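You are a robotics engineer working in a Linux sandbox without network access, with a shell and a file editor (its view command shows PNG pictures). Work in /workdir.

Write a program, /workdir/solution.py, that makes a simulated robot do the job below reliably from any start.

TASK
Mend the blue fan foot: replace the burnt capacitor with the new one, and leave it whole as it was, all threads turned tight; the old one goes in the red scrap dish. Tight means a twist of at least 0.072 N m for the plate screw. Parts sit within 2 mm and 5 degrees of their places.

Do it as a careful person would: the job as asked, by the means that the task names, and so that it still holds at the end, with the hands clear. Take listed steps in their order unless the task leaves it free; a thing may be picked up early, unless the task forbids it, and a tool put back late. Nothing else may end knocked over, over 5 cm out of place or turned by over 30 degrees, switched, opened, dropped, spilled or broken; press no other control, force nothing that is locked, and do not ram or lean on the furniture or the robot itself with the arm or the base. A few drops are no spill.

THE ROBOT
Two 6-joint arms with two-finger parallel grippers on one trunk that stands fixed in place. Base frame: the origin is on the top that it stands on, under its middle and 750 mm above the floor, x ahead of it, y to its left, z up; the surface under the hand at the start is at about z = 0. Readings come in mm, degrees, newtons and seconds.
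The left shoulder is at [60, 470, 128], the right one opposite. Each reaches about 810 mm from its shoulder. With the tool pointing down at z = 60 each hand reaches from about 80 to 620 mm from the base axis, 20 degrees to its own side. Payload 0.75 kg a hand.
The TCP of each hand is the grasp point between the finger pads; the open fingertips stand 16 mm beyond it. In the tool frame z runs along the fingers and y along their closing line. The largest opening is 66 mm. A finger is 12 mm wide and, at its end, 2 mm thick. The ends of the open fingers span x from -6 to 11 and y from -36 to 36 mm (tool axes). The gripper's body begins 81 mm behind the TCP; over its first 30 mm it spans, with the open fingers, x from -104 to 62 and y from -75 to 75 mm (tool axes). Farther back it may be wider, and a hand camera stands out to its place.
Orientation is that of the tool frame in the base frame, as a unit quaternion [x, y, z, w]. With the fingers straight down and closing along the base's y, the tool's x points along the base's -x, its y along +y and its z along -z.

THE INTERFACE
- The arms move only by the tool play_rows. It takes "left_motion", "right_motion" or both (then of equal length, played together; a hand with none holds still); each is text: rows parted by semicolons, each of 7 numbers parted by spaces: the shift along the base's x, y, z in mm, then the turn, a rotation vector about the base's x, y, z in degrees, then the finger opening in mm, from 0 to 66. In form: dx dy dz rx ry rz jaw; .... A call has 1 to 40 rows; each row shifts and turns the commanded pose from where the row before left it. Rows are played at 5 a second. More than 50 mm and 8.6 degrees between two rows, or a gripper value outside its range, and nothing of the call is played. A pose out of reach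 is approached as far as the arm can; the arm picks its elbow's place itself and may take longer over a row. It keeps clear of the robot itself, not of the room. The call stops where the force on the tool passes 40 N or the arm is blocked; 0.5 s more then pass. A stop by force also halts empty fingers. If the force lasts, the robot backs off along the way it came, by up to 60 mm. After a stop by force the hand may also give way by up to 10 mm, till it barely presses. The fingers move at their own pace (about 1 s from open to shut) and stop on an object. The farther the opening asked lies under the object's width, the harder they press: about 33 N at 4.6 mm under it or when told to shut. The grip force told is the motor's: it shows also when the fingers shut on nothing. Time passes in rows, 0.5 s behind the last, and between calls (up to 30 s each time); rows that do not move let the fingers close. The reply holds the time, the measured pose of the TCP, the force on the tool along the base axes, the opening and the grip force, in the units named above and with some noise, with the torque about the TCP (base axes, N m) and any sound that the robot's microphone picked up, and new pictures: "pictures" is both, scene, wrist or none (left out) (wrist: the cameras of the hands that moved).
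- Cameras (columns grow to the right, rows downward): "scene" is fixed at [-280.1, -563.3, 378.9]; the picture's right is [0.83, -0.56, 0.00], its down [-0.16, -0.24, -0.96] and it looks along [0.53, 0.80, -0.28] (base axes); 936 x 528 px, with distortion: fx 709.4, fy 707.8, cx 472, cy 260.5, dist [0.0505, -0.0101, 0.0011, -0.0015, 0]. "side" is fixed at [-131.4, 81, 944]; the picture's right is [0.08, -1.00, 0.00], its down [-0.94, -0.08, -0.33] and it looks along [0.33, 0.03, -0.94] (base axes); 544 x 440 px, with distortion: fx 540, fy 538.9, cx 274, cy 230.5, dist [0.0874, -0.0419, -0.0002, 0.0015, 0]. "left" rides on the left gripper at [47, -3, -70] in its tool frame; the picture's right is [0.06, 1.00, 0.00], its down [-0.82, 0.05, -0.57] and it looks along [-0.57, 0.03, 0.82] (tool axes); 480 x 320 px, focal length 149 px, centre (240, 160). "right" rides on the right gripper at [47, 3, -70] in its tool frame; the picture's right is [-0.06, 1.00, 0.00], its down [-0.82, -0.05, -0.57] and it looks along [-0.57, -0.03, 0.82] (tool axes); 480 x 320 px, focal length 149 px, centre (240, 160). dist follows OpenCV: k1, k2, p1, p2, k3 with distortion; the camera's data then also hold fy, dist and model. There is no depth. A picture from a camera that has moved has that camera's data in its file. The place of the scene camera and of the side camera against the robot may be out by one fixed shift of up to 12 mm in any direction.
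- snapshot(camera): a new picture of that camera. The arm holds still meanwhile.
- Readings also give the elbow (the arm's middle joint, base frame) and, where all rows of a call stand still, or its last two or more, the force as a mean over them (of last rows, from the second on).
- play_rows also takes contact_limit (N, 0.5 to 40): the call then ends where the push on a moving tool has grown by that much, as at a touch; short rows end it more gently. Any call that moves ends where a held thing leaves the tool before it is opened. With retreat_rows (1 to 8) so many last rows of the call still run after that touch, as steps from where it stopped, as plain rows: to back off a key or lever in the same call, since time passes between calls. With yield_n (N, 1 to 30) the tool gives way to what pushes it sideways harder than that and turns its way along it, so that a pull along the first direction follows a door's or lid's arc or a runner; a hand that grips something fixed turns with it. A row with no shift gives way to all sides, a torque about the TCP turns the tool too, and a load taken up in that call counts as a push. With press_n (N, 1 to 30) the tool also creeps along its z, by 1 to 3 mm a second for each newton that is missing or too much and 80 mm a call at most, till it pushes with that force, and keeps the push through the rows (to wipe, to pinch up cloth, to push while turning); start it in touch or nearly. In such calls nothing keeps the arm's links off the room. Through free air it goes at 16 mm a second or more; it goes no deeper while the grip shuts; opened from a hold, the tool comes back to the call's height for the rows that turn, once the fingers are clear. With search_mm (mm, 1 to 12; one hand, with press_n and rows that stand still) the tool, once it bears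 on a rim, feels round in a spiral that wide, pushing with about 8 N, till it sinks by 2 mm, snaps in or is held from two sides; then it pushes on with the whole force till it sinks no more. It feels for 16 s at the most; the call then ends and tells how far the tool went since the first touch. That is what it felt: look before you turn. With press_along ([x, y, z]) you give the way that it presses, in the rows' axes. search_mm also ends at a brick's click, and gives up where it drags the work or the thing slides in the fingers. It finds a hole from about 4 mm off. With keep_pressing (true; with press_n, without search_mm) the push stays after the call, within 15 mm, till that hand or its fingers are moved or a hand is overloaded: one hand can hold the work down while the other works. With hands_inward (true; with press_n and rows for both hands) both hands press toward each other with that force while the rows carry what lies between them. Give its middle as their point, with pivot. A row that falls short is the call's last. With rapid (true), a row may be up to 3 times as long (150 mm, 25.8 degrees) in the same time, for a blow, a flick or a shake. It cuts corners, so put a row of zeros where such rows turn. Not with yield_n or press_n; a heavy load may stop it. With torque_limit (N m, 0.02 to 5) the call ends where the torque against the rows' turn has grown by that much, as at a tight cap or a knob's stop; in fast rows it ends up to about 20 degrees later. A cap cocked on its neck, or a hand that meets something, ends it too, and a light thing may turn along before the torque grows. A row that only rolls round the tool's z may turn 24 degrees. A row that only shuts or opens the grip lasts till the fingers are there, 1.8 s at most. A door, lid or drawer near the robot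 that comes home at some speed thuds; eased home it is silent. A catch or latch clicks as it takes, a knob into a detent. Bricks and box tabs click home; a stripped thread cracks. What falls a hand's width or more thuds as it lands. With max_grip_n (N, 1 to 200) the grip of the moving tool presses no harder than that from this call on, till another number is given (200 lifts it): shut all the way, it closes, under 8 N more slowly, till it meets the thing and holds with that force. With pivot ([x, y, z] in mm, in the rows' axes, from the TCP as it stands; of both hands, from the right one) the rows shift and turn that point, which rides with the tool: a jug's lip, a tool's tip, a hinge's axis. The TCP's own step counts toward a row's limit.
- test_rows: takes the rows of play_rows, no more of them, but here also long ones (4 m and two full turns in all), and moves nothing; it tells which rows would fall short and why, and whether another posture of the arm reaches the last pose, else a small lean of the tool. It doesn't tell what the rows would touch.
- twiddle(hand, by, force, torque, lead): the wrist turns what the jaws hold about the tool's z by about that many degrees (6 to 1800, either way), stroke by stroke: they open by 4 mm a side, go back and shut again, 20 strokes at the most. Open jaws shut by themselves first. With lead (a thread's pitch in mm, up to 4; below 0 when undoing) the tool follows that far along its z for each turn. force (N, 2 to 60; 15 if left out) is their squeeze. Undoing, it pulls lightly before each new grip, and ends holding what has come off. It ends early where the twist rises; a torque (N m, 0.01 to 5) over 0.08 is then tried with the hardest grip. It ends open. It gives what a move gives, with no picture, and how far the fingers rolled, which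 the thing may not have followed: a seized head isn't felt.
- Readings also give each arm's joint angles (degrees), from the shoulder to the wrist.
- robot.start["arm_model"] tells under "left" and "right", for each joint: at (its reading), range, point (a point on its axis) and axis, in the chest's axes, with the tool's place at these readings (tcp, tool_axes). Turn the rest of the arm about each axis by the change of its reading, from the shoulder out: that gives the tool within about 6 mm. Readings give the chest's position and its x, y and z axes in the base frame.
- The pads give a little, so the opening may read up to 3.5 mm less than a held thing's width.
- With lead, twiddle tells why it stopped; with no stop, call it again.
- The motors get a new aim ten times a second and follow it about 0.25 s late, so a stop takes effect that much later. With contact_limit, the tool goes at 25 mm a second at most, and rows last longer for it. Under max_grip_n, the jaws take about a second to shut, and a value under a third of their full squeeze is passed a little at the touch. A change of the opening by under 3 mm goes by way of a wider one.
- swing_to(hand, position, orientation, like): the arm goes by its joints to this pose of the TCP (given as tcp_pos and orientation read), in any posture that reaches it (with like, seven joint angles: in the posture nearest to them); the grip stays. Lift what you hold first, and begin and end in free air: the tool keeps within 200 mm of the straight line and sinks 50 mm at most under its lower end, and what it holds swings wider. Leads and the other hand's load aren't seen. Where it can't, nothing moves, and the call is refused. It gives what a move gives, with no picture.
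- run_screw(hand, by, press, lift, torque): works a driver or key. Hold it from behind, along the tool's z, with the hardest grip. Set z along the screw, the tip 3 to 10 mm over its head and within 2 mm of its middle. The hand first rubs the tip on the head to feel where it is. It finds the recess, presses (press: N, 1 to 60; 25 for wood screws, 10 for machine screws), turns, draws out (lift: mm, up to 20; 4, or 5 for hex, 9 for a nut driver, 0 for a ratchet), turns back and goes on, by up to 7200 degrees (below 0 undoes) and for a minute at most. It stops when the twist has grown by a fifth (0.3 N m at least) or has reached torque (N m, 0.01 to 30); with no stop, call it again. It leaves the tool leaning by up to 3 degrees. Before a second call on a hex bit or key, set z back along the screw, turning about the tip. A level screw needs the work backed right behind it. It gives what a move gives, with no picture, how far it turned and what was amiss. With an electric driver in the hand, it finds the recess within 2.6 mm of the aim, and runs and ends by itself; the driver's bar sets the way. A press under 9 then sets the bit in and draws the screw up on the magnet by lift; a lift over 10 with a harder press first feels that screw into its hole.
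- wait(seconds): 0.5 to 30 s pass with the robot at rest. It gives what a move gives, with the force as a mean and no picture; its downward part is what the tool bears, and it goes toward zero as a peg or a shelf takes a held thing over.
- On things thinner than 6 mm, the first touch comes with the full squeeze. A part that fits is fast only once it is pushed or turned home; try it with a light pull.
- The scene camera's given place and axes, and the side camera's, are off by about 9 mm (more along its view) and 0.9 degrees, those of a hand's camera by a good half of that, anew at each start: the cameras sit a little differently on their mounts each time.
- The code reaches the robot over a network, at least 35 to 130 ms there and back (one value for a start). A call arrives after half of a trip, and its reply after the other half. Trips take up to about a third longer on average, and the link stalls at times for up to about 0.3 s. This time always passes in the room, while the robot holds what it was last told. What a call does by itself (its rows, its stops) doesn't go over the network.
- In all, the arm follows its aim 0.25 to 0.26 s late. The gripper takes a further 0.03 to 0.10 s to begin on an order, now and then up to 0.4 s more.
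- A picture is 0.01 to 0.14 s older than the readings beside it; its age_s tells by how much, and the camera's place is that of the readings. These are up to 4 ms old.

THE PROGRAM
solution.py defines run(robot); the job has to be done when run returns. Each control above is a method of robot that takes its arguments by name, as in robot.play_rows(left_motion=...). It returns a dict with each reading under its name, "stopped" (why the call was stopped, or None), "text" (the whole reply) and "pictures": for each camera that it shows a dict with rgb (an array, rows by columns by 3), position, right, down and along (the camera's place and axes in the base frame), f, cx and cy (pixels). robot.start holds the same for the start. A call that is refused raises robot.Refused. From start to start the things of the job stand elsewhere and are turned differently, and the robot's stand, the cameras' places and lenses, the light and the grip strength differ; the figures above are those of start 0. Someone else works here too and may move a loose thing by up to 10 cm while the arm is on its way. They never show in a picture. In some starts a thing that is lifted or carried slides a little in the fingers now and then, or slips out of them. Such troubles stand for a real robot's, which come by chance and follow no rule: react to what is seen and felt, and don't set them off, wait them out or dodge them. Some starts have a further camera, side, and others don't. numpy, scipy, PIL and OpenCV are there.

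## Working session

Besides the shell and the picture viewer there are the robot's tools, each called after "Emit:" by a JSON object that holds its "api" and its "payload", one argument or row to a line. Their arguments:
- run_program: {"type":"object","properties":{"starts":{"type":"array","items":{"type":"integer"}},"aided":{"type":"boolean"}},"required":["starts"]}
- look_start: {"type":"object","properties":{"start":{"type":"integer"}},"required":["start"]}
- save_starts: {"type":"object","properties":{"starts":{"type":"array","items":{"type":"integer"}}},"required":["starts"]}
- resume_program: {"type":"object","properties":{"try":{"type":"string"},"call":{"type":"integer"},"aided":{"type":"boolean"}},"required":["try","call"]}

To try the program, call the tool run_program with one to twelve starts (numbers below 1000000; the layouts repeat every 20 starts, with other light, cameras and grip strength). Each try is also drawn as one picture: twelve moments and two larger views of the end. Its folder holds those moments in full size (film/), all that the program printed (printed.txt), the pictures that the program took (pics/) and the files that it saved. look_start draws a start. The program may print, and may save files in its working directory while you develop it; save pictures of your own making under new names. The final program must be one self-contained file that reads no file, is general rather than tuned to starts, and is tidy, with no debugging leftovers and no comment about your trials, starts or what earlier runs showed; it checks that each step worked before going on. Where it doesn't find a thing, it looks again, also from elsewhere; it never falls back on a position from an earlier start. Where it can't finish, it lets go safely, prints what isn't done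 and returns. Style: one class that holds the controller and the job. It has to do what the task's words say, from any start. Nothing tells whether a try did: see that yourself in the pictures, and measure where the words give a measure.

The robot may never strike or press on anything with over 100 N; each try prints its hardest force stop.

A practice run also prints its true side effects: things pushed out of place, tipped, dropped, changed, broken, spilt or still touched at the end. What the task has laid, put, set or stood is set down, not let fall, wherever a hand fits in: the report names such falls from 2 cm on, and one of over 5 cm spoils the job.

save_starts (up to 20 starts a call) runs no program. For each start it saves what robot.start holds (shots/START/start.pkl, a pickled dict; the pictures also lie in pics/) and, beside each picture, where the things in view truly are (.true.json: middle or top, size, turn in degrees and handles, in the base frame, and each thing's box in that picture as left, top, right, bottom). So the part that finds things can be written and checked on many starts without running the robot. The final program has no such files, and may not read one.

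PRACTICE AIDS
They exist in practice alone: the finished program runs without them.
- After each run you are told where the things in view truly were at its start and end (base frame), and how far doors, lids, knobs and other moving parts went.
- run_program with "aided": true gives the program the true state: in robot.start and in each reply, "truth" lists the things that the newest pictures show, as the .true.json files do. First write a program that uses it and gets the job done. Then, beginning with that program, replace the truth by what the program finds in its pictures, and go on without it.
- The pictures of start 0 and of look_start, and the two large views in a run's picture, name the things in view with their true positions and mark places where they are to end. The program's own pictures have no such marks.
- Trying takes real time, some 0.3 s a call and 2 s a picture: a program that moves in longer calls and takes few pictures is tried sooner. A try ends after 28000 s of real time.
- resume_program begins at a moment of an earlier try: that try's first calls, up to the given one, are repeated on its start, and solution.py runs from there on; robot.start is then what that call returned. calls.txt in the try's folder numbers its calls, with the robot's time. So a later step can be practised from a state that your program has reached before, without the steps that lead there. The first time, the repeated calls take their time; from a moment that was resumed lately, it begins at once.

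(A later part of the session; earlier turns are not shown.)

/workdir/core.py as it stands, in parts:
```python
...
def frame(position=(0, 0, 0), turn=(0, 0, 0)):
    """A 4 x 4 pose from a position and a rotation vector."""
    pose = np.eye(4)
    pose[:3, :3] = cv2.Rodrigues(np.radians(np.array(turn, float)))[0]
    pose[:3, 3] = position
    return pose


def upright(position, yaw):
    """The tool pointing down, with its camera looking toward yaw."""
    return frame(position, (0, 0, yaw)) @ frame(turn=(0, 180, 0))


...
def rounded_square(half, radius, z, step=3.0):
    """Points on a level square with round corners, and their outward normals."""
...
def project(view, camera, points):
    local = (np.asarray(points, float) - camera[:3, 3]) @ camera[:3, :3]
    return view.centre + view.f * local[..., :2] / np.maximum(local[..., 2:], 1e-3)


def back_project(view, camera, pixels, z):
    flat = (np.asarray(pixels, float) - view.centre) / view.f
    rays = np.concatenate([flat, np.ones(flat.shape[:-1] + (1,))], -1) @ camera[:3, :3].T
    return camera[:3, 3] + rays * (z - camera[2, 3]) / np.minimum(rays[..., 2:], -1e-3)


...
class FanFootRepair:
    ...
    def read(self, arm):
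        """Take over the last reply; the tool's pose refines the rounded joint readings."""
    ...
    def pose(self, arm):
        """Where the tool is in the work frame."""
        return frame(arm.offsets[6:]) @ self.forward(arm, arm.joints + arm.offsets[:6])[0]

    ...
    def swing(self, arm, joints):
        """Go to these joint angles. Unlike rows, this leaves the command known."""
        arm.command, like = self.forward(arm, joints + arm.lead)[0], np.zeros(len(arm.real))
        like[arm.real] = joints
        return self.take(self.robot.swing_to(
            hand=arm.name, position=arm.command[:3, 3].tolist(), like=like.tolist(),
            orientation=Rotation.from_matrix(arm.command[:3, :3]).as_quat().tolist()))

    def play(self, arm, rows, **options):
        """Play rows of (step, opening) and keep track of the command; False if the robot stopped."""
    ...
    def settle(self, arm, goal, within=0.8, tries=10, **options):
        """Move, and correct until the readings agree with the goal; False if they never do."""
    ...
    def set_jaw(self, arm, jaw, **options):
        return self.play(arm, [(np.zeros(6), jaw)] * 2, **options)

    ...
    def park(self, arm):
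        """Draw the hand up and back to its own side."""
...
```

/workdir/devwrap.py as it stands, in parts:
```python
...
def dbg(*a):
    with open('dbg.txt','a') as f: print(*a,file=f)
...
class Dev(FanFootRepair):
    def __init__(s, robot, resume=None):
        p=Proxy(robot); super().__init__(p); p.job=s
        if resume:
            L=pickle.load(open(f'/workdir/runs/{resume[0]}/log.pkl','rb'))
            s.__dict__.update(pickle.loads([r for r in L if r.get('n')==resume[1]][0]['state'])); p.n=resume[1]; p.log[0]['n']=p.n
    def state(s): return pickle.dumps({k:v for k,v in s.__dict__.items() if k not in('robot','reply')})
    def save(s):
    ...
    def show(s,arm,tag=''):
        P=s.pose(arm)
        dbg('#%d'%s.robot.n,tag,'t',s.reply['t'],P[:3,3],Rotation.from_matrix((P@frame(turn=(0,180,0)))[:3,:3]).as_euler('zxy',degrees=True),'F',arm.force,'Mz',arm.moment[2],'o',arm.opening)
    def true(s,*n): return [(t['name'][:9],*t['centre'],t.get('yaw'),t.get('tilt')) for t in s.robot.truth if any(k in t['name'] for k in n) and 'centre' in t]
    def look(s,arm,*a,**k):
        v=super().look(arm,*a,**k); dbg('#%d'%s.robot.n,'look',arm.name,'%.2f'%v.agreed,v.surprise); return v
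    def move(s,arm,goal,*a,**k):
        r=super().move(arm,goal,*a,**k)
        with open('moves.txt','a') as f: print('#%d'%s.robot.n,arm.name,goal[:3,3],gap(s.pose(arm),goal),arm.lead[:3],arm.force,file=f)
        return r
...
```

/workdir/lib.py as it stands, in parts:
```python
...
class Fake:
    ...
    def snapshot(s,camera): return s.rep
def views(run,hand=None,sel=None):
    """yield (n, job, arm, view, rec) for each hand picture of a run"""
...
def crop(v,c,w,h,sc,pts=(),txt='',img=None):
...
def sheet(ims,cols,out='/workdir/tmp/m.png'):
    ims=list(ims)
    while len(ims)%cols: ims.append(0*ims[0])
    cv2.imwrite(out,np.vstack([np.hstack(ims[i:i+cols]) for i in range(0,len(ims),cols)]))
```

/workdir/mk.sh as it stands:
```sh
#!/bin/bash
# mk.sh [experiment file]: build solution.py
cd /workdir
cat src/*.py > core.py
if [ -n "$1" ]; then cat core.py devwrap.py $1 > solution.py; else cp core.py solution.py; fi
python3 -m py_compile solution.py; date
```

View /workdir/tmp/m.png

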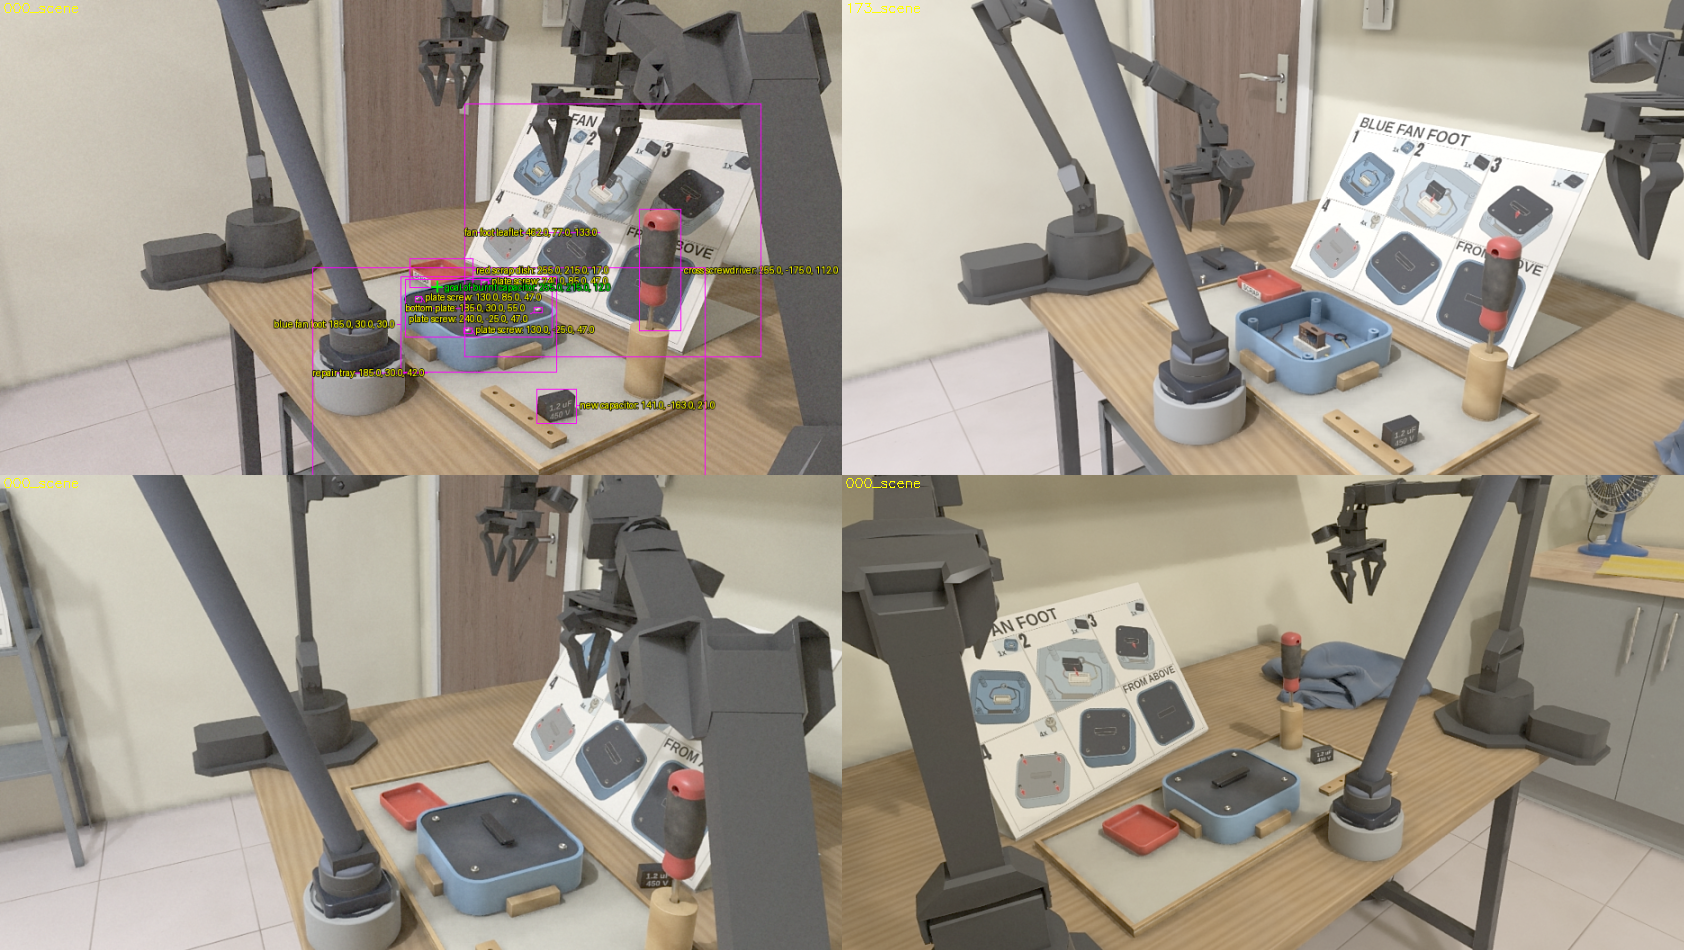

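```bash
cd /workdir && cat >> lib.py <<'E'

def plan(v,cam,c,half,res,z,img=None):
    """top view: image right = -y, up = +x"""
    x,y=np.mgrid[half:-half:-res,half:-half:-res]
    px=project(v,cam,np.stack([x+c[0],y+c[1],np.full(x.shape,float(z))],-1)).astype(np.float32)
    im=np.ascontiguousarray(v.rgb[...,::-1]) if img is None else np.clip(img,0,255).astype(np.uint8)
    im=cv2.remap(im,px[...,0],px[...,1],cv2.INTER_CUBIC)
    return im if im.ndim==3 else np.dstack([im]*3)
def mark(im,c,half,res,pts,col=(0,255,0)):
    for p in np.reshape(pts,(-1,np.shape(pts)[-1])):
        cv2.circle(im,(int((half-(p[1]-c[1]))/res*16),int((half-(p[0]-c[0]))/res*16)),14,col,-1,cv2.LINE_AA,4)
    return im
def circ(c,r,n=24):
    a=np.arange(n)*2*np.pi/n
    return np.array(c,float)+r*np.c_[np.cos(a),np.sin(a),0*a][:,:len(c)]
def state(run,n):
    L=pickle.load(open(f'/workdir/runs/{run}/log.pkl','rb'))
    return SimpleNamespace(**pickle.loads([r for r in L if r.get('n')==n][0]['state']))
E
cat > tmp/b1.py <<'E'
from lib import *
ims=[]
off=state('022_start40',141).left.offsets
for n,j,a,v,r in views('022_start40','left',(142,144,149)):
    a.offsets=off; cam=j.pose(a)@a.mount
    im=plan(v,cam,(0,0),95,.25,52)
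    o,u=rounded_square(80,30,52); mark(im,(0,0),95,.25,o); mark(im,(0,0),95,.25,o-5*u)
    for sx in (-55,55):
        for sy in (-55,55):
            for r_ in (2.5,6): mark(im,(0,0),95,.25,back_project(v,cam,project(v,cam,circ((sx,sy,48),r_,12)),52),(0,0,255))
    for z,col in ((44,(255,0,255)),):
        mark(im,(0,0),95,.25,back_project(v,cam,project(v,cam,[(x,y,z) for x in(-7.5,7.5) for y in (-18.5,18.5)]),52),col)
    if n<149: ims.append(im)
    print([ (t['name'],t.get('centre'),t.get('yaw')) for t in r['truth'] if 'foot' in t['name'] or 'burnt' in t['name']])
sheet(ims,2)
E
./py tmp/b1.py
```

```text
[('burnt capacitor', [185.0, 29.0, 32.0], -89.0), ('blue fan foot', [185.0, 29.0, 30.0], -89.0), ('fan foot leaflet', [462.0, 77.0, 133.0], -86.0)]
[('burnt capacitor', [185.0, 29.0, 32.0], -89.0), ('blue fan foot', [185.0, 29.0, 30.0], -89.0), ('fan foot leaflet', [462.0, 77.0, 133.0], -86.0)]
[('burnt capacitor', [185.0, 29.0, 32.0], -89.0), ('blue fan foot', [185.0, 29.0, 30.0], -89.0), ('fan foot leaflet', [462.0, 77.0, 133.0], -86.0)]
```

View /workdir/tmp/m.png

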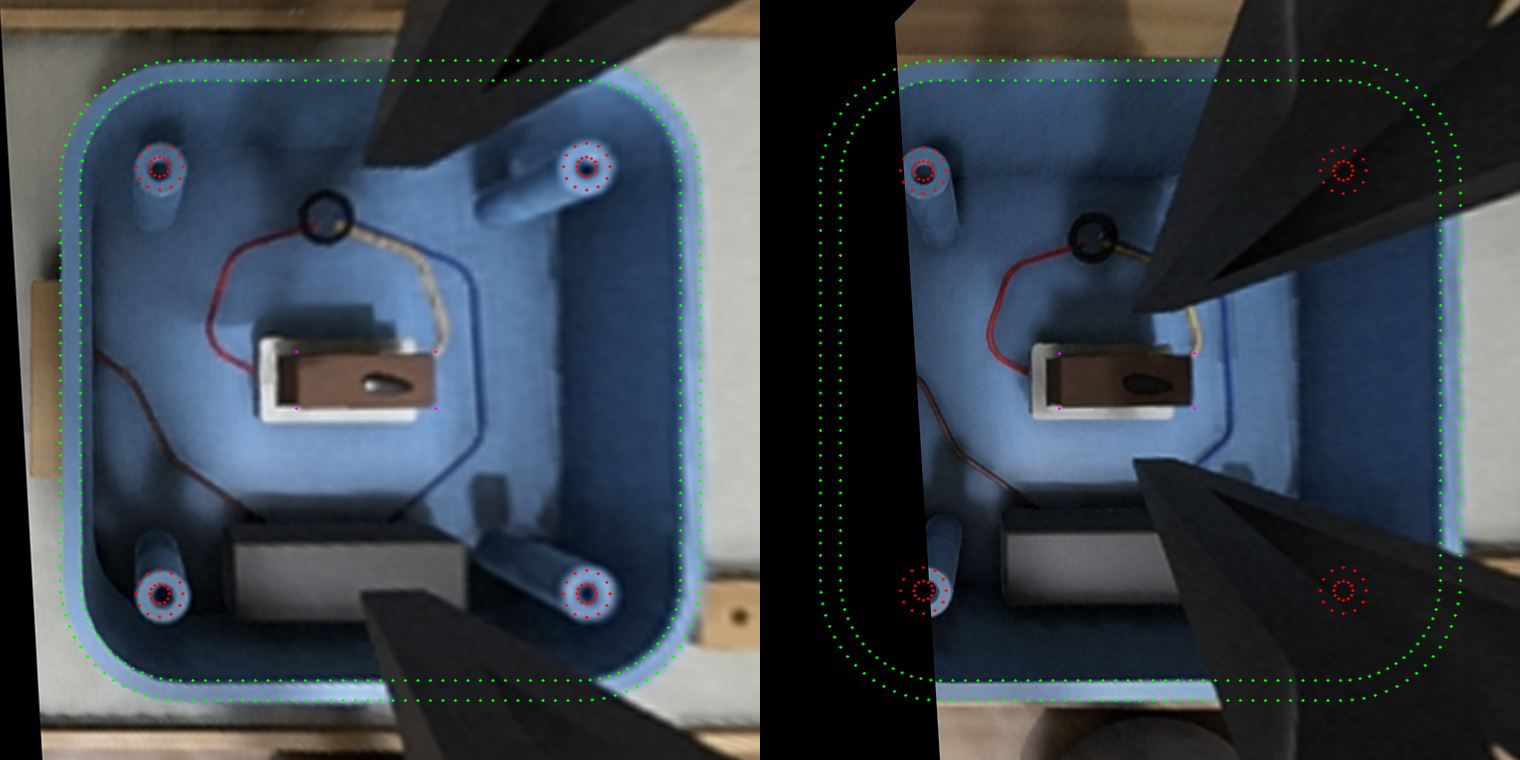

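```bash
cd /workdir && sed -n '140,143p;188,195p' runs/022_start40/calls.txt | cut -c1-150; cat > tmp/b1.py <<'E'
from lib import *
ims=[]
for n,j,a,v,r in views('022_start40','left',(123,129,135,139,179,188,191)):
    cam=v.camera
    z={123:54,129:58,135:21,139:14,179:82,188:54,191:54}[n]
    c0=(65,340) if n in (135,139,179) else (0,0)
    for s in ((55,55),(-55,55)):
        p=project(v,cam,(c0[0]+s[0],c0[1]+s[1],z))
        ims.append(crop(v,p,56,56,5,txt=n))
sheet(ims,5)
E
./py tmp/b1.py
```

```text
140 417.2 s snapshot
141 421.2 s play_rows
142 421.3 s snapshot
143 423.3 s play_rows
188 516.8 s play_rows
189 519.2 s play_rows
190 521.2 s play_rows
191 521.2 s snapshot
```

View /workdir/tmp/m.png

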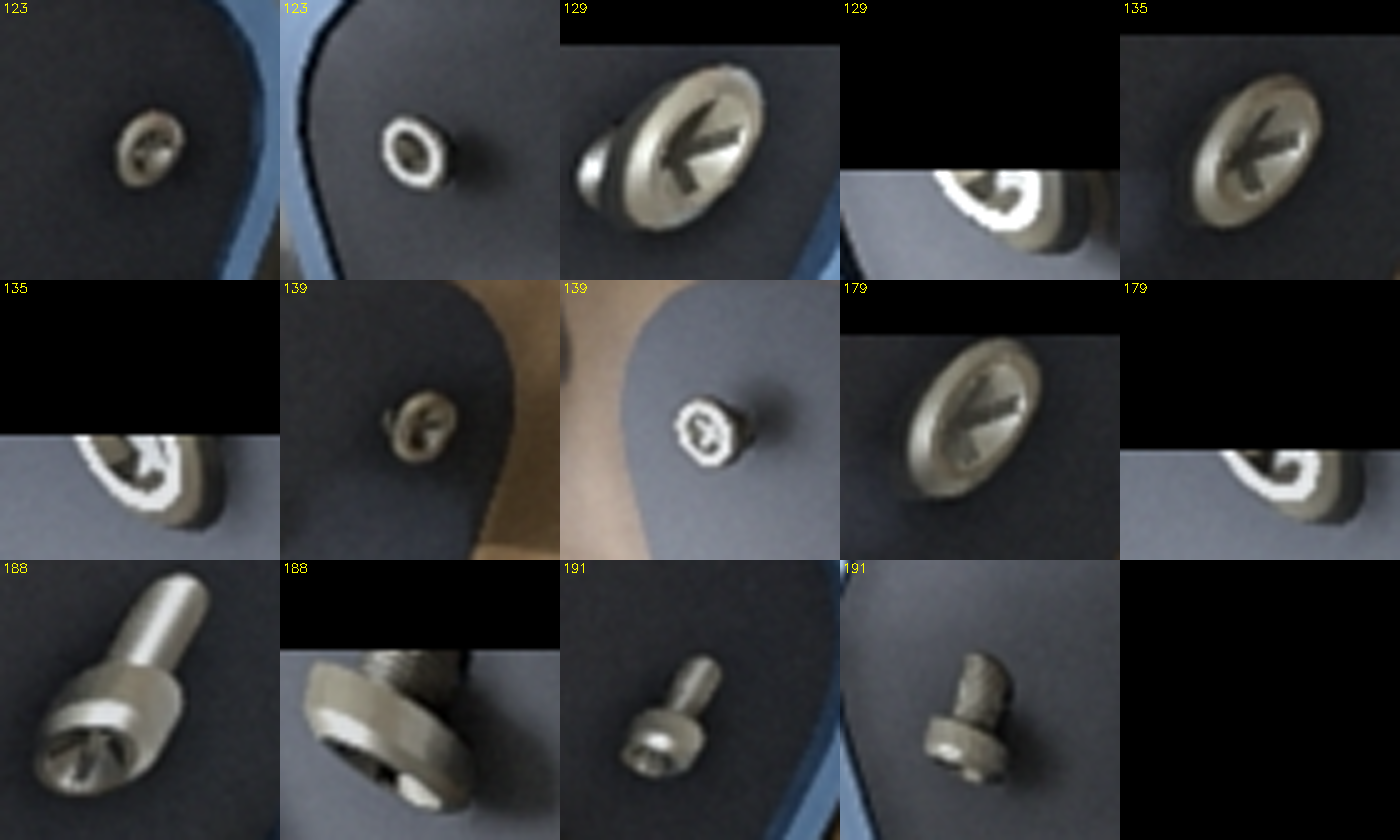

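```bash
cd /workdir && python3 - <<'E'
s=open('devwrap.py').read()
s=s.replace("""            L=pickle.load(open(f'/workdir/runs/{resume[0]}/log.pkl','rb'))
            s.__dict__.update(pickle.loads([r for r in L if r.get('n')==resume[1]][0]['state'])); p.n=resume[1]; p.log[0]['n']=p.n
""","""            for name,n in resume:
                L=pickle.load(open(f'/workdir/runs/{name}/log.pkl','rb')); r=[r for r in L if r.get('n')==n][0]
                if abs(r['t']-robot.start['t'])<3 or len(resume)==1: break
            old=pickle.loads(r['state'])
            for k in ('left','right'): getattr(s,k).__dict__.update(old.pop(k).__dict__)
            s.__dict__.update(old); p.n=n; p.log[0]['n']=n
""")
s=s.replace("""    def true(s,*n): return [(t['name'][:9],*t['centre'],t.get('yaw'),t.get('tilt')) for t in s.robot.truth if any(k in t['name'] for k in n) and 'centre' in t]""",
"""    def true(s,*n): return ' | '.join('%s %d %d %d y%d t%d'%(t['name'][:7],*t['centre'],t.get('yaw') or 0,t.get('tilt') or 0) for t in s.robot.truth if any(k in t['name'] for k in n) and 'centre' in t)
    def snap(s,a,*n): s.robot.snapshot(camera=a if isinstance(a,str) else a.name); n and dbg('   ',s.true(*n))""")
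open('devwrap.py','w').write(s)
E
cat > e.py <<'E'
RESUME=[('022_start40',141),('022_start40',191)]
Z=np.zeros(6)
def main(d):
    a=d.left; b=d.right
    if d.robot.n==191:
        d.swing(a,a.joints); a.offsets=pickle.loads([r for r in pickle.load(open('/workdir/runs/022_start40/log.pkl','rb')) if r.get('n')==141][0]['state'])['left'].offsets
        d.move(a,upright((0,20,120),-90)); a.doubt[6,6]+=9; a.doubt[7,7]+=9; d.look(a); d.look(a)
        for sx,yaws in ((55,(-34,-124)),(-55,(-79,11))):
            for yaw in yaws:
                g=lambda z: upright((sx,55,z),yaw)@frame((-3,0,0))
                d.move(a,g(85),jaw=36); d.settle(a,g(69),1.0,5); d.snap(a,'screw')
                d.play(a,[(Z,j) for j in (30,26,22,18,14,10,10)]); d.show(a,'10'); d.snap(a,'screw')
                d.set_jaw(a,6.5); d.show(a,'6.5'); d.snap(a,'screw'); d.set_jaw(a,36); d.snap(a,'screw'); d.move(a,g(85))
        g=lambda x,y,z: upright((x,y,z),-90)@frame((-3.3,0,0))
        d.move(a,g(0,20,120),jaw=66); d.look(a)
        d.move(a,g(0,0,80),jaw=36); d.settle(a,g(0,0,67.5),1.0,6); d.set_jaw(a,0,pictures='wrist'); d.show(a,'grip'); P=d.pose(a)
        for z in (6,12,20):
            d.move(a,frame((0,0,z))@P,3); d.show(a,'up'); d.snap(a,'plate')
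        for k,(dx,dy) in enumerate(((0,0),(1,0),(0,1.5),(-2,0),(0,0))):
            d.settle(a,frame((dx,dy,11))@P,0.6,8); d.show(a,'hover %s %s'%(dx,dy))
            d.move(a,frame((dx,dy,-3))@P,2,learn=False); d.show(a,'down'); d.snap(a,'plate','blue')
            d.move(a,frame((dx,dy,16))@P,3,learn=False); d.snap(a,'plate')
        return
    O=np.array([185,29,0])
    h=lambda z: frame((-77.5,-45,z),(25,0,0))@upright((0,0,0),90)@frame((-3.3,0,0))
    g=lambda x,y,z: frame((x,y,z),(-30,0,0))@upright((0,0,0),-90)@frame((-3.3,0,-10))
    d.move(a,g(0,130,150),jaw=36)
    d.move(b,upright((-30,-150,250),90),jaw=30); d.move(b,upright((-20,-20,130),90)); d.snap(b); d.move(b,h(85)); d.move(b,h(45),10); d.set_jaw(b,0,pictures='wrist'); d.show(b,'pinch')
    d.move(b,h(40),learn=False); d.show(b,'press')
    d.move(a,g(0,10,80)); d.show(a,'over'); d.move(a,g(0,0,60)); d.settle(a,g(0,0,38.5),1.0,4); d.set_jaw(a,0,pictures='both'); d.show(a,'grip')
    for z in (44,50,56,64,80):
        d.move(a,g(0,0,z),4,learn=False); d.show(a,'pull'); d.show(b); d.snap(a,'burnt','blue fan')
    d.move(a,g(70,186,90)); d.snap(a); d.move(b,h(45),learn=False); d.set_jaw(b,30); d.move(b,h(100))
    d.move(a,g(70,186,45)); d.move(a,g(70,186,29),4,learn=False); d.show(a,'dish'); d.set_jaw(a,30); d.move(a,g(70,186,100)); d.snap(a,'burnt','dish'); d.park(a)
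    d.move(b,upright((0,-20,120),90),jaw=66); d.snap(b,'blue fan'); d.move(b,upright((0,30,70),90)); d.snap(b); d.move(b,upright((0,30,70),0)); d.snap(b)
    d.move(b,upright((-40,-100,130),90)); d.move(b,upright((-44,-193,130),90)); d.snap(b,'new')
E
./mk.sh e.py
```

```text
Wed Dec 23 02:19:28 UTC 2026
```

Emit:
{"api": "resume_program", "payload": {
  "try": "022_start40",
  "call": 141,
  "aided": true
}}

```text
start 40: the program ran to its end; ended at 492 s after 43 calls; force stops 0; side effects: none; picture: runs/023_start40/film.png
truly, at the start (base frame, mm): bottom plate middle [185.0, 30.0, 55.0], turned -90.0 degrees; new capacitor middle [141.0, -163.0, 21.0], turned 171.0 degrees; plate screw middle [130.0, 85.0, 47.0], turned -90.0 degrees; plate screw middle [240.0, 85.0, 47.0], turned -90.0 degrees; plate screw middle [130.0, -25.0, 47.0], turned -90.0 degrees; plate screw middle [240.0, -25.0, 47.0], turned -90.0 degrees; red scrap dish top [255.0, 215.0, 12.0], turned -90.0 degrees; cross screwdriver middle [255.0, -175.0, 112.0], turned 173.0 degrees; fan foot leaflet middle [462.0, 77.0, 133.0], turned -86.0 degrees; blue fan foot middle [185.0, 30.0, 30.0], turned -90.0 degrees; repair tray middle [185.0, 30.0, 42.0], turned -90.0 degrees; red scrap dish middle [255.0, 215.0, 17.0], turned -90.0 degrees
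truly, at the end (base frame, mm): bottom plate middle [248.0, 369.0, 7.0], turned -89.0 degrees; new capacitor middle [141.0, -163.0, 21.0], turned 171.0 degrees; plate screw middle [191.0, 423.0, 7.0], turned -42.0 degrees; plate screw middle [301.0, 425.0, 7.0], turned 22.0 degrees; plate screw middle [193.0, 313.0, 7.0], turned -45.0 degrees; plate screw middle [303.0, 314.0, 7.0], turned 9.0 degrees; burnt capacitor middle [253.0, 214.0, 25.0], turned -90.0 degrees; red scrap dish top [255.0, 215.0, 12.0], turned -90.0 degrees; cross screwdriver middle [255.0, -175.0, 112.0], turned 173.0 degrees; repair tray middle [185.0, 30.0, 42.0], turned -90.0 degrees; blue fan foot middle [185.0, 30.0, 30.0], turned -89.0 degrees; red scrap dish middle [255.0, 215.0, 17.0], turned -90.0 degrees; fan foot leaflet middle [462.0, 77.0, 133.0], turned -86.0 degrees; blue work shorts middle [390.0, -455.0, 29.0], its own corners (two of the hem, then the upper outer ends) [[356.0, -501.0, 2.0], [452.0, -490.0, 1.0], [458.0, -496.0, 35.0], [391.0, -542.0, 1.0]], the middle of its top edge [479.0, -444.0, 55.0], 24% lying open
```

Emit:
{"api": "resume_program", "payload": {
  "try": "022_start40",
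  "call": 191,
  "aided": true
}}

```text
start 40: the program crashed; ended at 521 s after 0 calls; force stops 0; side effects: none; picture: runs/024_start40/film.png
truly, at the start (base frame, mm): bottom plate middle [185.0, 30.0, 55.0], turned -90.0 degrees; new capacitor middle [141.0, -163.0, 21.0], turned 171.0 degrees; plate screw middle [130.0, 85.0, 47.0], turned -90.0 degrees; plate screw middle [240.0, 85.0, 47.0], turned -90.0 degrees; plate screw middle [130.0, -25.0, 47.0], turned -90.0 degrees; plate screw middle [240.0, -25.0, 47.0], turned -90.0 degrees; red scrap dish top [255.0, 215.0, 12.0], turned -90.0 degrees; cross screwdriver middle [255.0, -175.0, 112.0], turned 173.0 degrees; fan foot leaflet middle [462.0, 77.0, 133.0], turned -86.0 degrees; blue fan foot middle [185.0, 30.0, 30.0], turned -90.0 degrees; repair tray middle [185.0, 30.0, 42.0], turned -90.0 degrees; red scrap dish middle [255.0, 215.0, 17.0], turned -90.0 degrees
truly, at the end (base frame, mm): bottom plate middle [184.0, 33.0, 55.0], turned -90.0 degrees; new capacitor middle [140.0, -162.0, 21.0], turned 171.0 degrees; plate screw middle [127.0, 85.0, 52.0], turned -37.0 degrees; plate screw middle [237.0, 85.0, 53.0], turned -2.0 degrees; plate screw middle [130.0, -19.0, 52.0], turned -61.0 degrees; plate screw middle [238.0, -18.0, 52.0], turned 17.0 degrees; burnt capacitor middle [184.0, 33.0, 32.0], turned -90.0 degrees; red scrap dish top [254.0, 216.0, 12.0], turned -90.0 degrees; blue fan foot middle [184.0, 33.0, 30.0], turned -90.0 degrees; repair tray middle [184.0, 32.0, 42.0], turned -90.0 degrees; red scrap dish middle [254.0, 216.0, 17.0], turned -90.0 degrees; cross screwdriver middle [256.0, -172.0, 112.0], turned -171.0 degrees; fan foot leaflet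 middle [462.0, 77.0, 133.0], turned -86.0 degrees; blue work shorts middle [390.0, -455.0, 29.0], its own corners (two of the hem, then the upper outer ends) [[356.0, -501.0, 2.0], [452.0, -490.0, 1.0], [458.0, -496.0, 35.0], [391.0, -542.0, 1.0]], the middle of its top edge [479.0, -444.0, 55.0], 24% lying open
Traceback (most recent call last):
  File "solution.py", line 499, in run
    d=Dev(robot,globals().get('RESUME'))
  File "solution.py", line 480, in __init__
    if abs(r['t']-robot.start['t'])<3 or len(resume)==1: break
           ~^^^^^
KeyError: 't'
```

```bash
cd /workdir; cut -c1-220 runs/023_start40/dbg.txt; echo; cut -c1-220 runs/024_start40/dbg.txt | sed 's/plate s //g'
```

```text
#148 pinch t 436.1 [-77.45 -39.44  51.61] [89.84 25.70 -0.13] F [0.20 1.70 1.80] Mz 0.05 o 4.2
#149 press t 437.9 [-77.45 -39.43  51.48] [90.16 26.24 -0.13] F [-0.60 -3.30 10.00] Mz -0.03 o 4.2
#150 over t 440.4 [-0.62 12.42 87.29] [-89.93 -29.24   0.15] F [-0.60  1.90 -0.30] Mz 0.03 o 35.6
#153 grip t 445.3 [ 0.75  2.71 48.94] [-90.14 -29.75  -0.00] F [ 1.00 -1.90 -0.30] Mz 0.04 o 13.9
  ! 154 play_rows ['heard: pop']
#154 pull t 446.7 [-0.32  2.46 52.56] [-90.07 -29.63   0.15] F [ 0.00 -2.00  0.30] Mz 0.02 o 13.9
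#154  t 446.7 [-77.43 -38.60  51.45] [90.29 26.49 -0.10] F [-1.20 -2.10  8.70] Mz 0.0 o 4.2
    burnt c 184 29 36 y-89 t0 | blue fa 185 30 30 y-89 t0
#156 pull t 448.7 [-0.63  3.63 57.45] [-90.11 -29.43   0.26] F [-0.30 -1.20 -0.50] Mz 0.01 o 13.9
#156  t 448.7 [-77.43 -38.60  51.45] [90.29 26.49 -0.10] F [-0.50 -2.10  8.90] Mz -0.02 o 4.2
    burnt c 184 31 40 y-90 t0 | blue fa 185 30 30 y-89 t0
#158 pull t 450.3 [-0.22  4.03 64.30] [-89.90 -29.40   0.07] F [-0.80  0.30  0.00] Mz 0.06 o 13.9
#158  t 450.3 [-77.42 -38.48  51.46] [90.29 26.48 -0.10] F [-1.10 -1.50  9.20] Mz 0.0 o 4.2
    burnt c 184 31 47 y-89 t0 | blue fa 185 30 30 y-89 t0
#160 pull t 452.5 [-1.49  3.07 72.39] [-90.24 -29.66   0.49] F [ 0.20 -0.80  0.00] Mz 0.02 o 13.9
#160  t 452.5 [-77.42 -38.48  51.46] [90.29 26.48 -0.10] F [-0.90 -2.80  9.10] Mz 0.0 o 4.2
    burnt c 183 30 55 y-90 t0 | blue fa 185 30 30 y-89 t0
#162 pull t 455.2 [-0.42  3.53 88.71] [-90.33 -29.47   0.17] F [ 0.20 -1.30 -1.30] Mz -0.02 o 13.9
#162  t 455.2 [-77.42 -38.39  51.46] [90.29 26.49 -0.10] F [-0.10 -2.50  9.30] Mz 0.01 o 4.2
    burnt c 184 31 71 y-90 t0 | blue fa 185 30 30 y-89 t0
#170 dish t 467.6 [ 69.89 187.21  42.39] [-90.02 -30.29  -0.18] F [-0.60  0.60  5.20] Mz 0.01 o 13.9
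    burnt c 253 214 25 y-90 t0 | red scr 255 215 17 y-90 t0
    blue fa 185 30 30 y-89 t0
    new cap 141 -163 21 y171 t0
cut: runs/024_start40/dbg.txt: No such file or directory
```

```bash
cd /workdir && python3 - <<'E'
s=open('devwrap.py').read()
s=s.replace("if abs(r['t']-robot.start['t'])<3 or len(resume)==1: break","if abs([q['t'] for q in L if 't' in q and q.get('n',0)<=n][-1]-robot.start['t'])<3: break")
open('devwrap.py','w').write(s)
E
./mk.sh e.py; head -8 runs/023_start40/moves.txt; cat > tmp/b1.py <<'E'
from lib import *
ims=[]
for n,j,a,v,r in views('023_start40'):
    print(n,a.name, j.pose(a)[:3,3], a.opening)
    if n not in (155,157,159,161): ims.append(crop(v,(240,160),480,320,1,txt=n))
sheet(ims,3)
E
./py tmp/b1.py
```

```text
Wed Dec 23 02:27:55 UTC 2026
#142 left [  0.00 132.14 160.31] [-0.09 -1.03  2.84 -0.43 -0.42 -0.29] [ 0.01 -0.53 -0.50] [-0.20 -0.10  0.60]
#143 right [ -30.00 -150.00  250.00] [-0.45 -1.83 -0.69 -0.20 -0.01  0.01] [ 0.10 -0.74 -0.84] [ 0.30 -0.80 -0.20]
#144 right [-20.00 -20.00 130.00] [-0.63  0.55 -1.14 -0.11  0.06  0.36] [ 0.07 -0.84 -0.78] [-0.60 -2.90 -0.90]
#146 right [-77.50 -42.01  86.39] [-0.80  1.78  1.05  0.28 -0.04  0.01] [-0.01 -0.88 -0.66] [-0.60  0.40 -0.50]
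#147 right [-77.50 -42.01  46.39] [ 0.28  3.06  5.49  0.83 -0.26 -0.09] [-0.06 -0.67 -0.48] [0.00 2.90 2.90]
#149 right [-77.50 -42.01  41.39] [ 0.05  2.58 10.08  1.24 -0.20  0.15] [-0.06 -0.67 -0.48] [-0.60 -3.30 10.00]
#150 left [ 0.00 12.14 90.31] [-0.62  0.28 -3.02  0.76  0.18  0.06] [-0.06 -0.77 -0.37] [-0.60  1.90 -0.30]
#151 left [ 0.00  2.14 70.31] [ 0.90  0.90 -1.77  0.55  0.27  0.01] [ 0.04 -0.91 -0.24] [0.10 1.50 0.20]
145 right [-20.63 -19.45 128.86] 29.7
148 right [-77.45 -39.44  51.61] 4.2
153 left [ 0.75  2.71 48.94] 13.9
155 left [-0.32  2.46 52.56] 13.9
157 left [-0.63  3.63 57.45] 13.9
159 left [-0.22  4.03 64.30] 13.9
161 left [-1.49  3.07 72.39] 13.9
163 left [-0.42  3.53 88.71] 13.9
165 left [ 68.68 188.55 101.24] 13.9
173 left [ 69.87 189.10 110.06] 29.7
177 right [ -0.54 -21.53 118.07] 66.0
179 right [ 0.79 28.81 69.05] 66.0
181 right [ 0.54 31.44 69.18] 66.0
184 right [ -43.10 -190.51  132.50] 66.0
```

View /workdir/tmp/m.png

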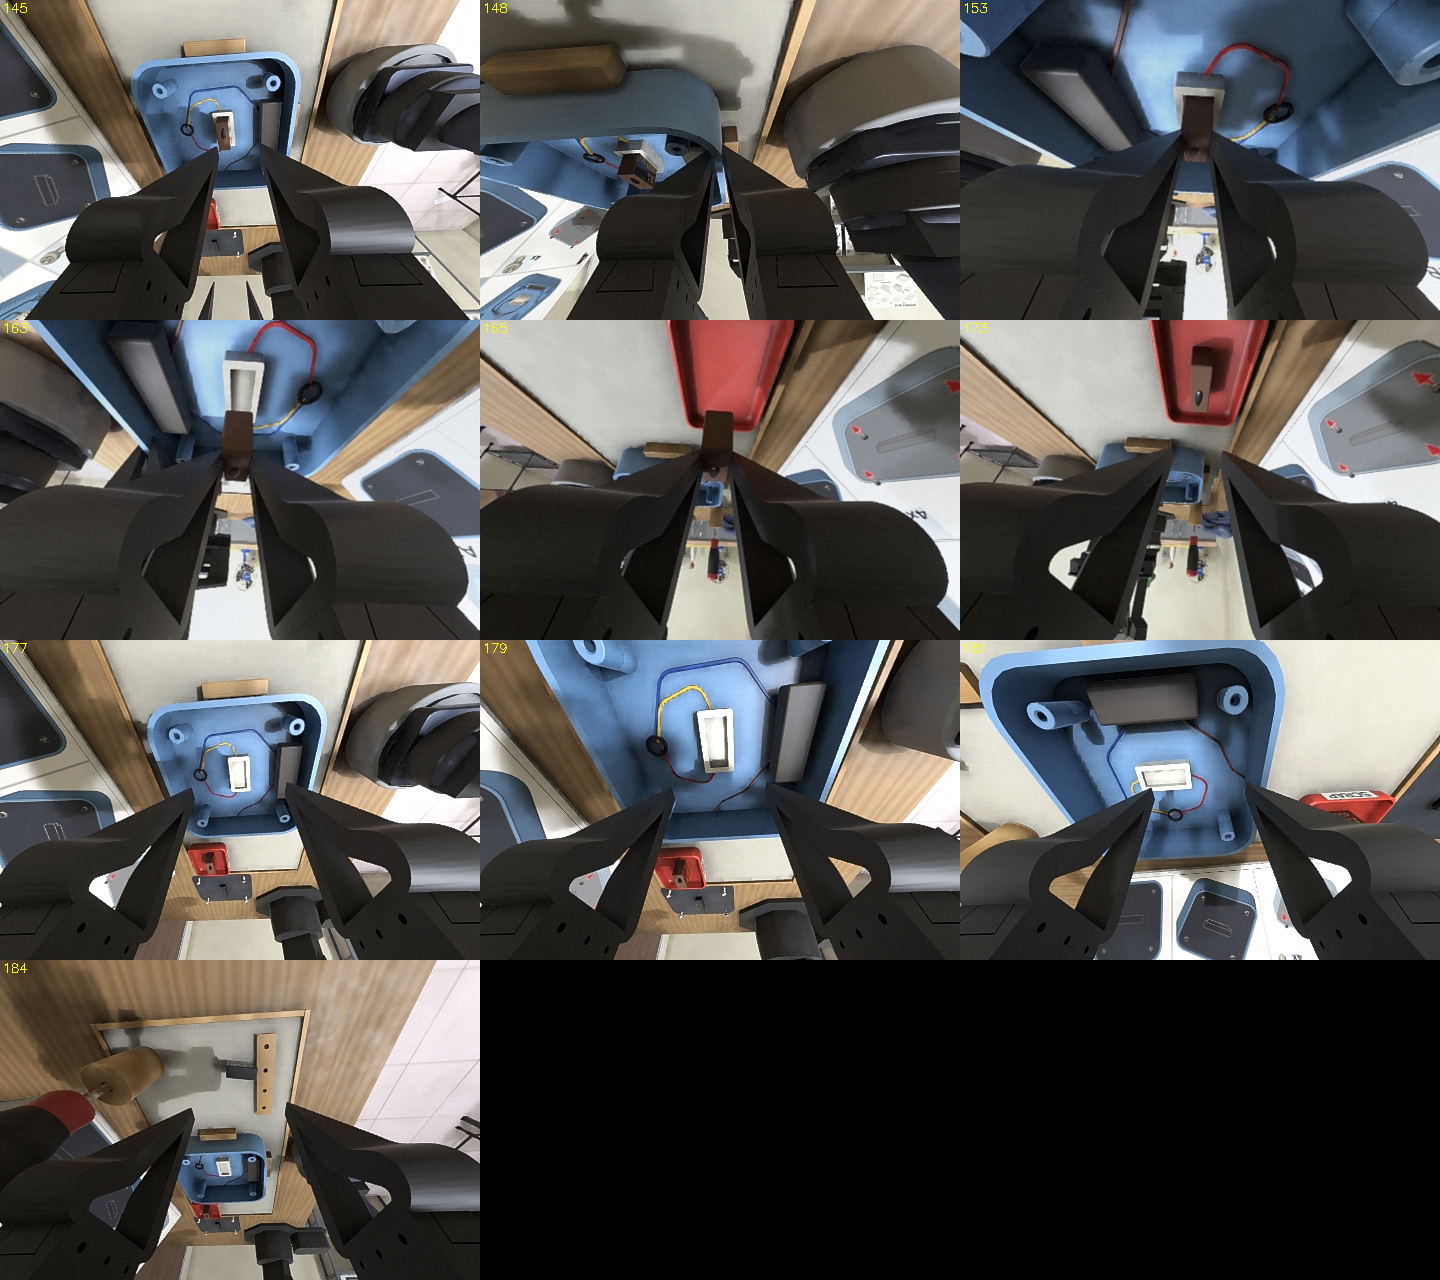

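Emit:
{"api": "resume_program", "payload": {
  "try": "022_start40",
  "call": 191,
  "aided": true
}}

```text
start 40: the program ran to its end; ended at 663 s after 119 calls; force stops 0; side effects: rp plate is still touched; picture: runs/025_start40/film.png
truly, at the start (base frame, mm): bottom plate middle [185.0, 30.0, 55.0], turned -90.0 degrees; new capacitor middle [141.0, -163.0, 21.0], turned 171.0 degrees; plate screw middle [130.0, 85.0, 47.0], turned -90.0 degrees; plate screw middle [240.0, 85.0, 47.0], turned -90.0 degrees; plate screw middle [130.0, -25.0, 47.0], turned -90.0 degrees; plate screw middle [240.0, -25.0, 47.0], turned -90.0 degrees; red scrap dish top [255.0, 215.0, 12.0], turned -90.0 degrees; cross screwdriver middle [255.0, -175.0, 112.0], turned 173.0 degrees; fan foot leaflet middle [462.0, 77.0, 133.0], turned -86.0 degrees; blue fan foot middle [185.0, 30.0, 30.0], turned -90.0 degrees; repair tray middle [185.0, 30.0, 42.0], turned -90.0 degrees; red scrap dish middle [255.0, 215.0, 17.0], turned -90.0 degrees
truly, at the end (base frame, mm): bottom plate middle [184.0, 35.0, 67.0], turned -90.0 degrees; new capacitor middle [140.0, -161.0, 21.0], turned 171.0 degrees; plate screw middle [130.0, 86.0, 66.0], turned -68.0 degrees; plate screw middle [238.0, 86.0, 68.0], turned 11.0 degrees; plate screw middle [129.0, -21.0, 56.0], turned -74.0 degrees; plate screw middle [238.0, -17.0, 64.0], turned 17.0 degrees; red scrap dish top [254.0, 217.0, 12.0], turned -90.0 degrees; blue fan foot middle [185.0, 32.0, 32.0], turned -91.0 degrees; repair tray middle [184.0, 32.0, 42.0], turned -90.0 degrees; red scrap dish middle [254.0, 217.0, 17.0], turned -90.0 degrees; cross screwdriver middle [256.0, -171.0, 112.0], turned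 -172.0 degrees; fan foot leaflet middle [462.0, 77.0, 133.0], turned -86.0 degrees; blue work shorts middle [390.0, -455.0, 29.0], its own corners (two of the hem, then the upper outer ends) [[356.0, -501.0, 2.0], [452.0, -490.0, 1.0], [458.0, -496.0, 35.0], [391.0, -542.0, 1.0]], the middle of its top edge [479.0, -444.0, 55.0], 24% lying open
```

```bash
cd /workdir; cut -c1-220 runs/025_start40/dbg.txt | sed 's/plate s //g'
```

```text
#194 look left 0.90 [ 0.79 -3.29 -0.49 -0.09 -0.17  0.35]
#195 look left 0.90 [-0.06  0.15 -0.34 -0.06 -0.17  0.23]
    127 85 52 y-37 t61 | 237 85 53 y-2 t63 | 130 -19 52 y-61 t46 | 238 -18 52 y17 t52 | cross s 256 -172 112 y-171 t87
#200 10 t 532.3 [54.39 50.35 69.11] [-34.32  -0.54   0.00] F [-0.60 -3.10  0.10] Mz 0.05 o 10.3
    128 85 52 y-37 t61 | 237 86 53 y-4 t60 | 130 -19 52 y-63 t44 | 238 -18 52 y17 t52 | cross s 256 -172 112 y-171 t87
#202 6.5 t 533.9 [53.08 50.21 69.74] [-34.18  -0.53   0.38] F [-2.20 -1.60  1.60] Mz 0.05 o 6.6
    128 85 52 y-37 t61 | 237 86 53 y34 t62 | 130 -19 52 y-63 t44 | 239 -18 52 y17 t52 | cross s 256 -172 112 y-171 t87
    128 85 52 y-37 t61 | 237 86 53 y29 t61 | 130 -19 52 y-63 t44 | 239 -18 52 y17 t52 | cross s 256 -172 112 y-171 t87
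    128 85 52 y-37 t61 | 237 86 53 y29 t61 | 130 -19 52 y-63 t44 | 239 -18 52 y17 t52 | cross s 256 -172 112 y-171 t87
#213 10 t 548.9 [53.83 52.66 69.34] [-123.90   -0.04   -0.03] F [ 0.00 -0.70 -0.60] Mz 0.0 o 10.6
    128 85 52 y-37 t61 | 237 86 53 y25 t62 | 130 -19 52 y-63 t44 | 239 -18 52 y17 t52 | cross s 256 -172 112 y-171 t87
#215 6.5 t 550.4 [54.41 52.78 69.51] [-123.99    0.01   -0.20] F [0.10 0.70 0.10] Mz 0.01 o 6.8
    128 85 52 y-37 t61 | 236 85 53 y39 t67 | 130 -19 52 y-63 t44 | 239 -18 52 y17 t52 | cross s 256 -172 112 y-171 t87
    128 85 52 y-37 t61 | 236 85 53 y39 t67 | 130 -19 52 y-63 t44 | 239 -18 52 y17 t52 | cross s 256 -172 112 y-171 t87
    128 85 52 y-37 t61 | 236 85 53 y39 t67 | 130 -19 52 y-63 t44 | 239 -18 52 y17 t52 | cross s 256 -172 112 y-171 t87
#225 10 t 562.8 [-54.42  51.65  69.77] [-78.96  -0.01   0.06] F [ 0.20  0.40 -1.10] Mz 0.0 o 9.7
    130 85 53 y-36 t62 | 236 85 53 y39 t67 | 130 -19 52 y-63 t44 | 239 -18 52 y17 t52 | cross s 256 -172 112 y-171 t87
#227 6.5 t 564.3 [-54.41  51.55  69.87] [-79.01  -0.03   0.07] F [ 0.30 -0.20 -0.50] Mz -0.02 o 7.7
    130 85 53 y-37 t62 | 236 85 53 y39 t67 | 130 -19 52 y-63 t44 | 239 -18 52 y17 t52 | cross s 256 -172 112 y-171 t87
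    130 85 53 y-38 t62 | 236 85 53 y39 t67 | 130 -19 52 y-63 t44 | 239 -18 52 y17 t52 | cross s 256 -172 112 y-171 t87
    130 85 53 y-38 t62 | 236 85 53 y39 t67 | 130 -19 52 y-63 t44 | 239 -18 52 y17 t52 | cross s 256 -172 112 y-171 t87
#239 10 t 580.3 [-52.04  53.52  69.94] [10.76 -0.53 -0.03] F [ 0.30 -2.60  1.10] Mz 0.0 o 10.6
    130 85 52 y-73 t60 | 236 85 53 y39 t67 | 130 -19 52 y-65 t43 | 238 -18 52 y17 t52 | cross s 256 -172 112 y-171 t87
#241 6.5 t 581.7 [-52.04  53.11  70.65] [10.80 -0.50 -0.00] F [ 1.10 -3.50  1.80] Mz 0.02 o 7.7
    130 85 53 y-80 t53 | 236 85 53 y39 t67 | 130 -19 52 y-65 t43 | 238 -18 52 y17 t52 | cross s 256 -172 112 y-171 t87
    130 85 53 y-78 t57 | 236 85 53 y39 t67 | 130 -19 52 y-65 t43 | 238 -18 52 y17 t52 | cross s 256 -172 112 y-171 t87
#247 look left 0.91 [-0.07 -0.13  0.12 -0.12  0.04  0.14]
#250 grip t 594.8 [ 0.16 -3.64 68.21] [-90.16   0.19   0.14] F [-0.60 -1.50  0.70] Mz 0.02 o 13.6
#251 up t 596.3 [ 0.03 -3.47 70.67] [-90.19   0.46   0.18] F [ 1.50 -2.80 -2.40] Mz 0.02 o 13.6
    bottom  184 34 57 y-90 t0 | 130 85 55 y-71 t60 | 237 85 55 y14 t63 | 130 -20 53 y-71 t33 | 238 -18 55 y17 t52
#253 up t 598.1 [-0.72 -2.58 75.47] [-90.15   0.77   0.40] F [ 0.10 -1.80 -4.60] Mz 0.15 o 13.6
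    bottom  183 35 62 y-90 t0 | 129 86 60 y-71 t60 | 237 86 60 y14 t61 | 128 -22 54 y-74 t1 | 238 -17 59 y18 t52
#255 up t 600.1 [-0.08 -1.40 83.30] [-90.37   1.08   0.30] F [ 1.60 -2.80 -4.50] Mz 0.03 o 13.6
    bottom  184 36 70 y-90 t1 | 130 87 68 y-71 t61 | 237 87 68 y14 t62 | 129 -20 62 y-74 t4 | 238 -16 67 y17 t51
#264 hover 0 0 t 610.0 [ 0.28 -2.55 79.38] [-90.26   0.42   0.12] F [-0.60 -0.30 -3.50] Mz 0.04 o 13.6
#265 down t 612.6 [ 0.10 -4.37 70.36] [-90.19  -0.17   0.15] F [-0.40 -2.00  1.20] Mz 0.01 o 13.6
    bottom  184 33 56 y-90 t2 | 130 84 56 y-70 t61 | 238 84 56 y12 t62 | 128 -22 52 y-74 t0 | 238 -19 53 y17 t51 | blue fa 184 32 30 y-91 t0 | blue wo 390 -455 29 y0 t0
    bottom  184 35 66 y-90 t3 | 130 86 67 y-70 t62 | 237 86 67 y11 t63 | 128 -21 57 y-74 t2 | 238 -17 62 y17 t50
#276 hover 1 0 t 623.9 [ 1.19 -2.90 79.17] [-90.38   0.35   0.16] F [-1.00 -0.70 -3.60] Mz 0.09 o 13.6
#277 down t 626.2 [ 1.21 -4.54 70.38] [-90.35  -0.41   0.02] F [-1.90 -0.10 -1.50] Mz 0.0 o 13.6
    bottom  186 33 57 y-90 t1 | 131 84 56 y-70 t61 | 239 84 56 y13 t62 | 129 -22 52 y-74 t0 | 239 -19 53 y17 t51 | blue fa 185 32 30 y-90 t0 | blue wo 390 -455 29 y0 t0
    bottom  185 35 67 y-90 t3 | 131 86 67 y-69 t62 | 239 86 68 y11 t63 | 130 -21 57 y-74 t2 | 239 -17 63 y17 t50
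#284 hover 0 1.5 t 632.9 [ 0.49 -2.56 79.40] [-90.22   0.14   0.08] F [ 1.20 -4.50 -4.30] Mz 0.08 o 13.6
#285 down t 635.4 [-0.48 -2.76 71.30] [-90.22  -0.50   0.06] F [-0.70 -1.30 -3.00] Mz 0.05 o 13.6
    bottom  184 34 58 y-90 t1 | 130 86 57 y-70 t61 | 237 86 57 y13 t62 | 128 -22 52 y-75 t0 | 238 -18 54 y18 t51 | blue fa 184 32 30 y-91 t0 | blue wo 390 -455 29 y0 t0
    bottom  184 36 70 y-90 t2 | 130 88 70 y-70 t62 | 238 88 70 y12 t63 | 129 -20 61 y-74 t4 | 239 -15 66 y18 t50
#296 hover -2 0 t 647.4 [-1.87 -3.03 78.78] [-90.41   0.43   0.09] F [ 0.20 -0.50 -4.10] Mz -0.01 o 13.6
#297 down t 649.7 [-0.04 -4.33 71.14] [-90.25  -0.27  -0.18] F [ 0.90 -0.40 -0.40] Mz 0.04 o 13.6
    bottom  184 33 57 y-90 t1 | 130 84 56 y-71 t61 | 237 84 56 y13 t62 | 128 -22 52 y-75 t0 | 238 -19 54 y18 t51 | blue fa 184 32 30 y-91 t0 | blue wo 390 -455 29 y0 t0
    bottom  182 35 66 y-90 t3 | 128 86 66 y-67 t63 | 236 86 67 y10 t64 | 128 -21 54 y-75 t1 | 237 -17 61 y18 t49
#306 hover 0 0 t 658.9 [ 0.08 -3.65 78.99] [-90.46   0.20   0.05] F [ 0.10 -1.60 -3.90] Mz -0.11 o 13.6
#307 down t 661.3 [ 0.41 -4.28 71.66] [-90.27  -0.43   0.06] F [-1.60  2.20 -1.00] Mz 0.09 o 13.6
    bottom  185 33 58 y-90 t2 | 131 84 55 y-68 t61 | 238 84 58 y13 t63 | 128 -22 52 y-75 t0 | 239 -19 56 y18 t51 | blue fa 184 32 30 y-91 t0 | blue wo 390 -455 29 y0 t0
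    bottom  184 35 67 y-90 t3 | 130 86 66 y-68 t62 | 238 86 68 y11 t64 | 129 -21 56 y-74 t2 | 238 -17 64 y17 t50
```

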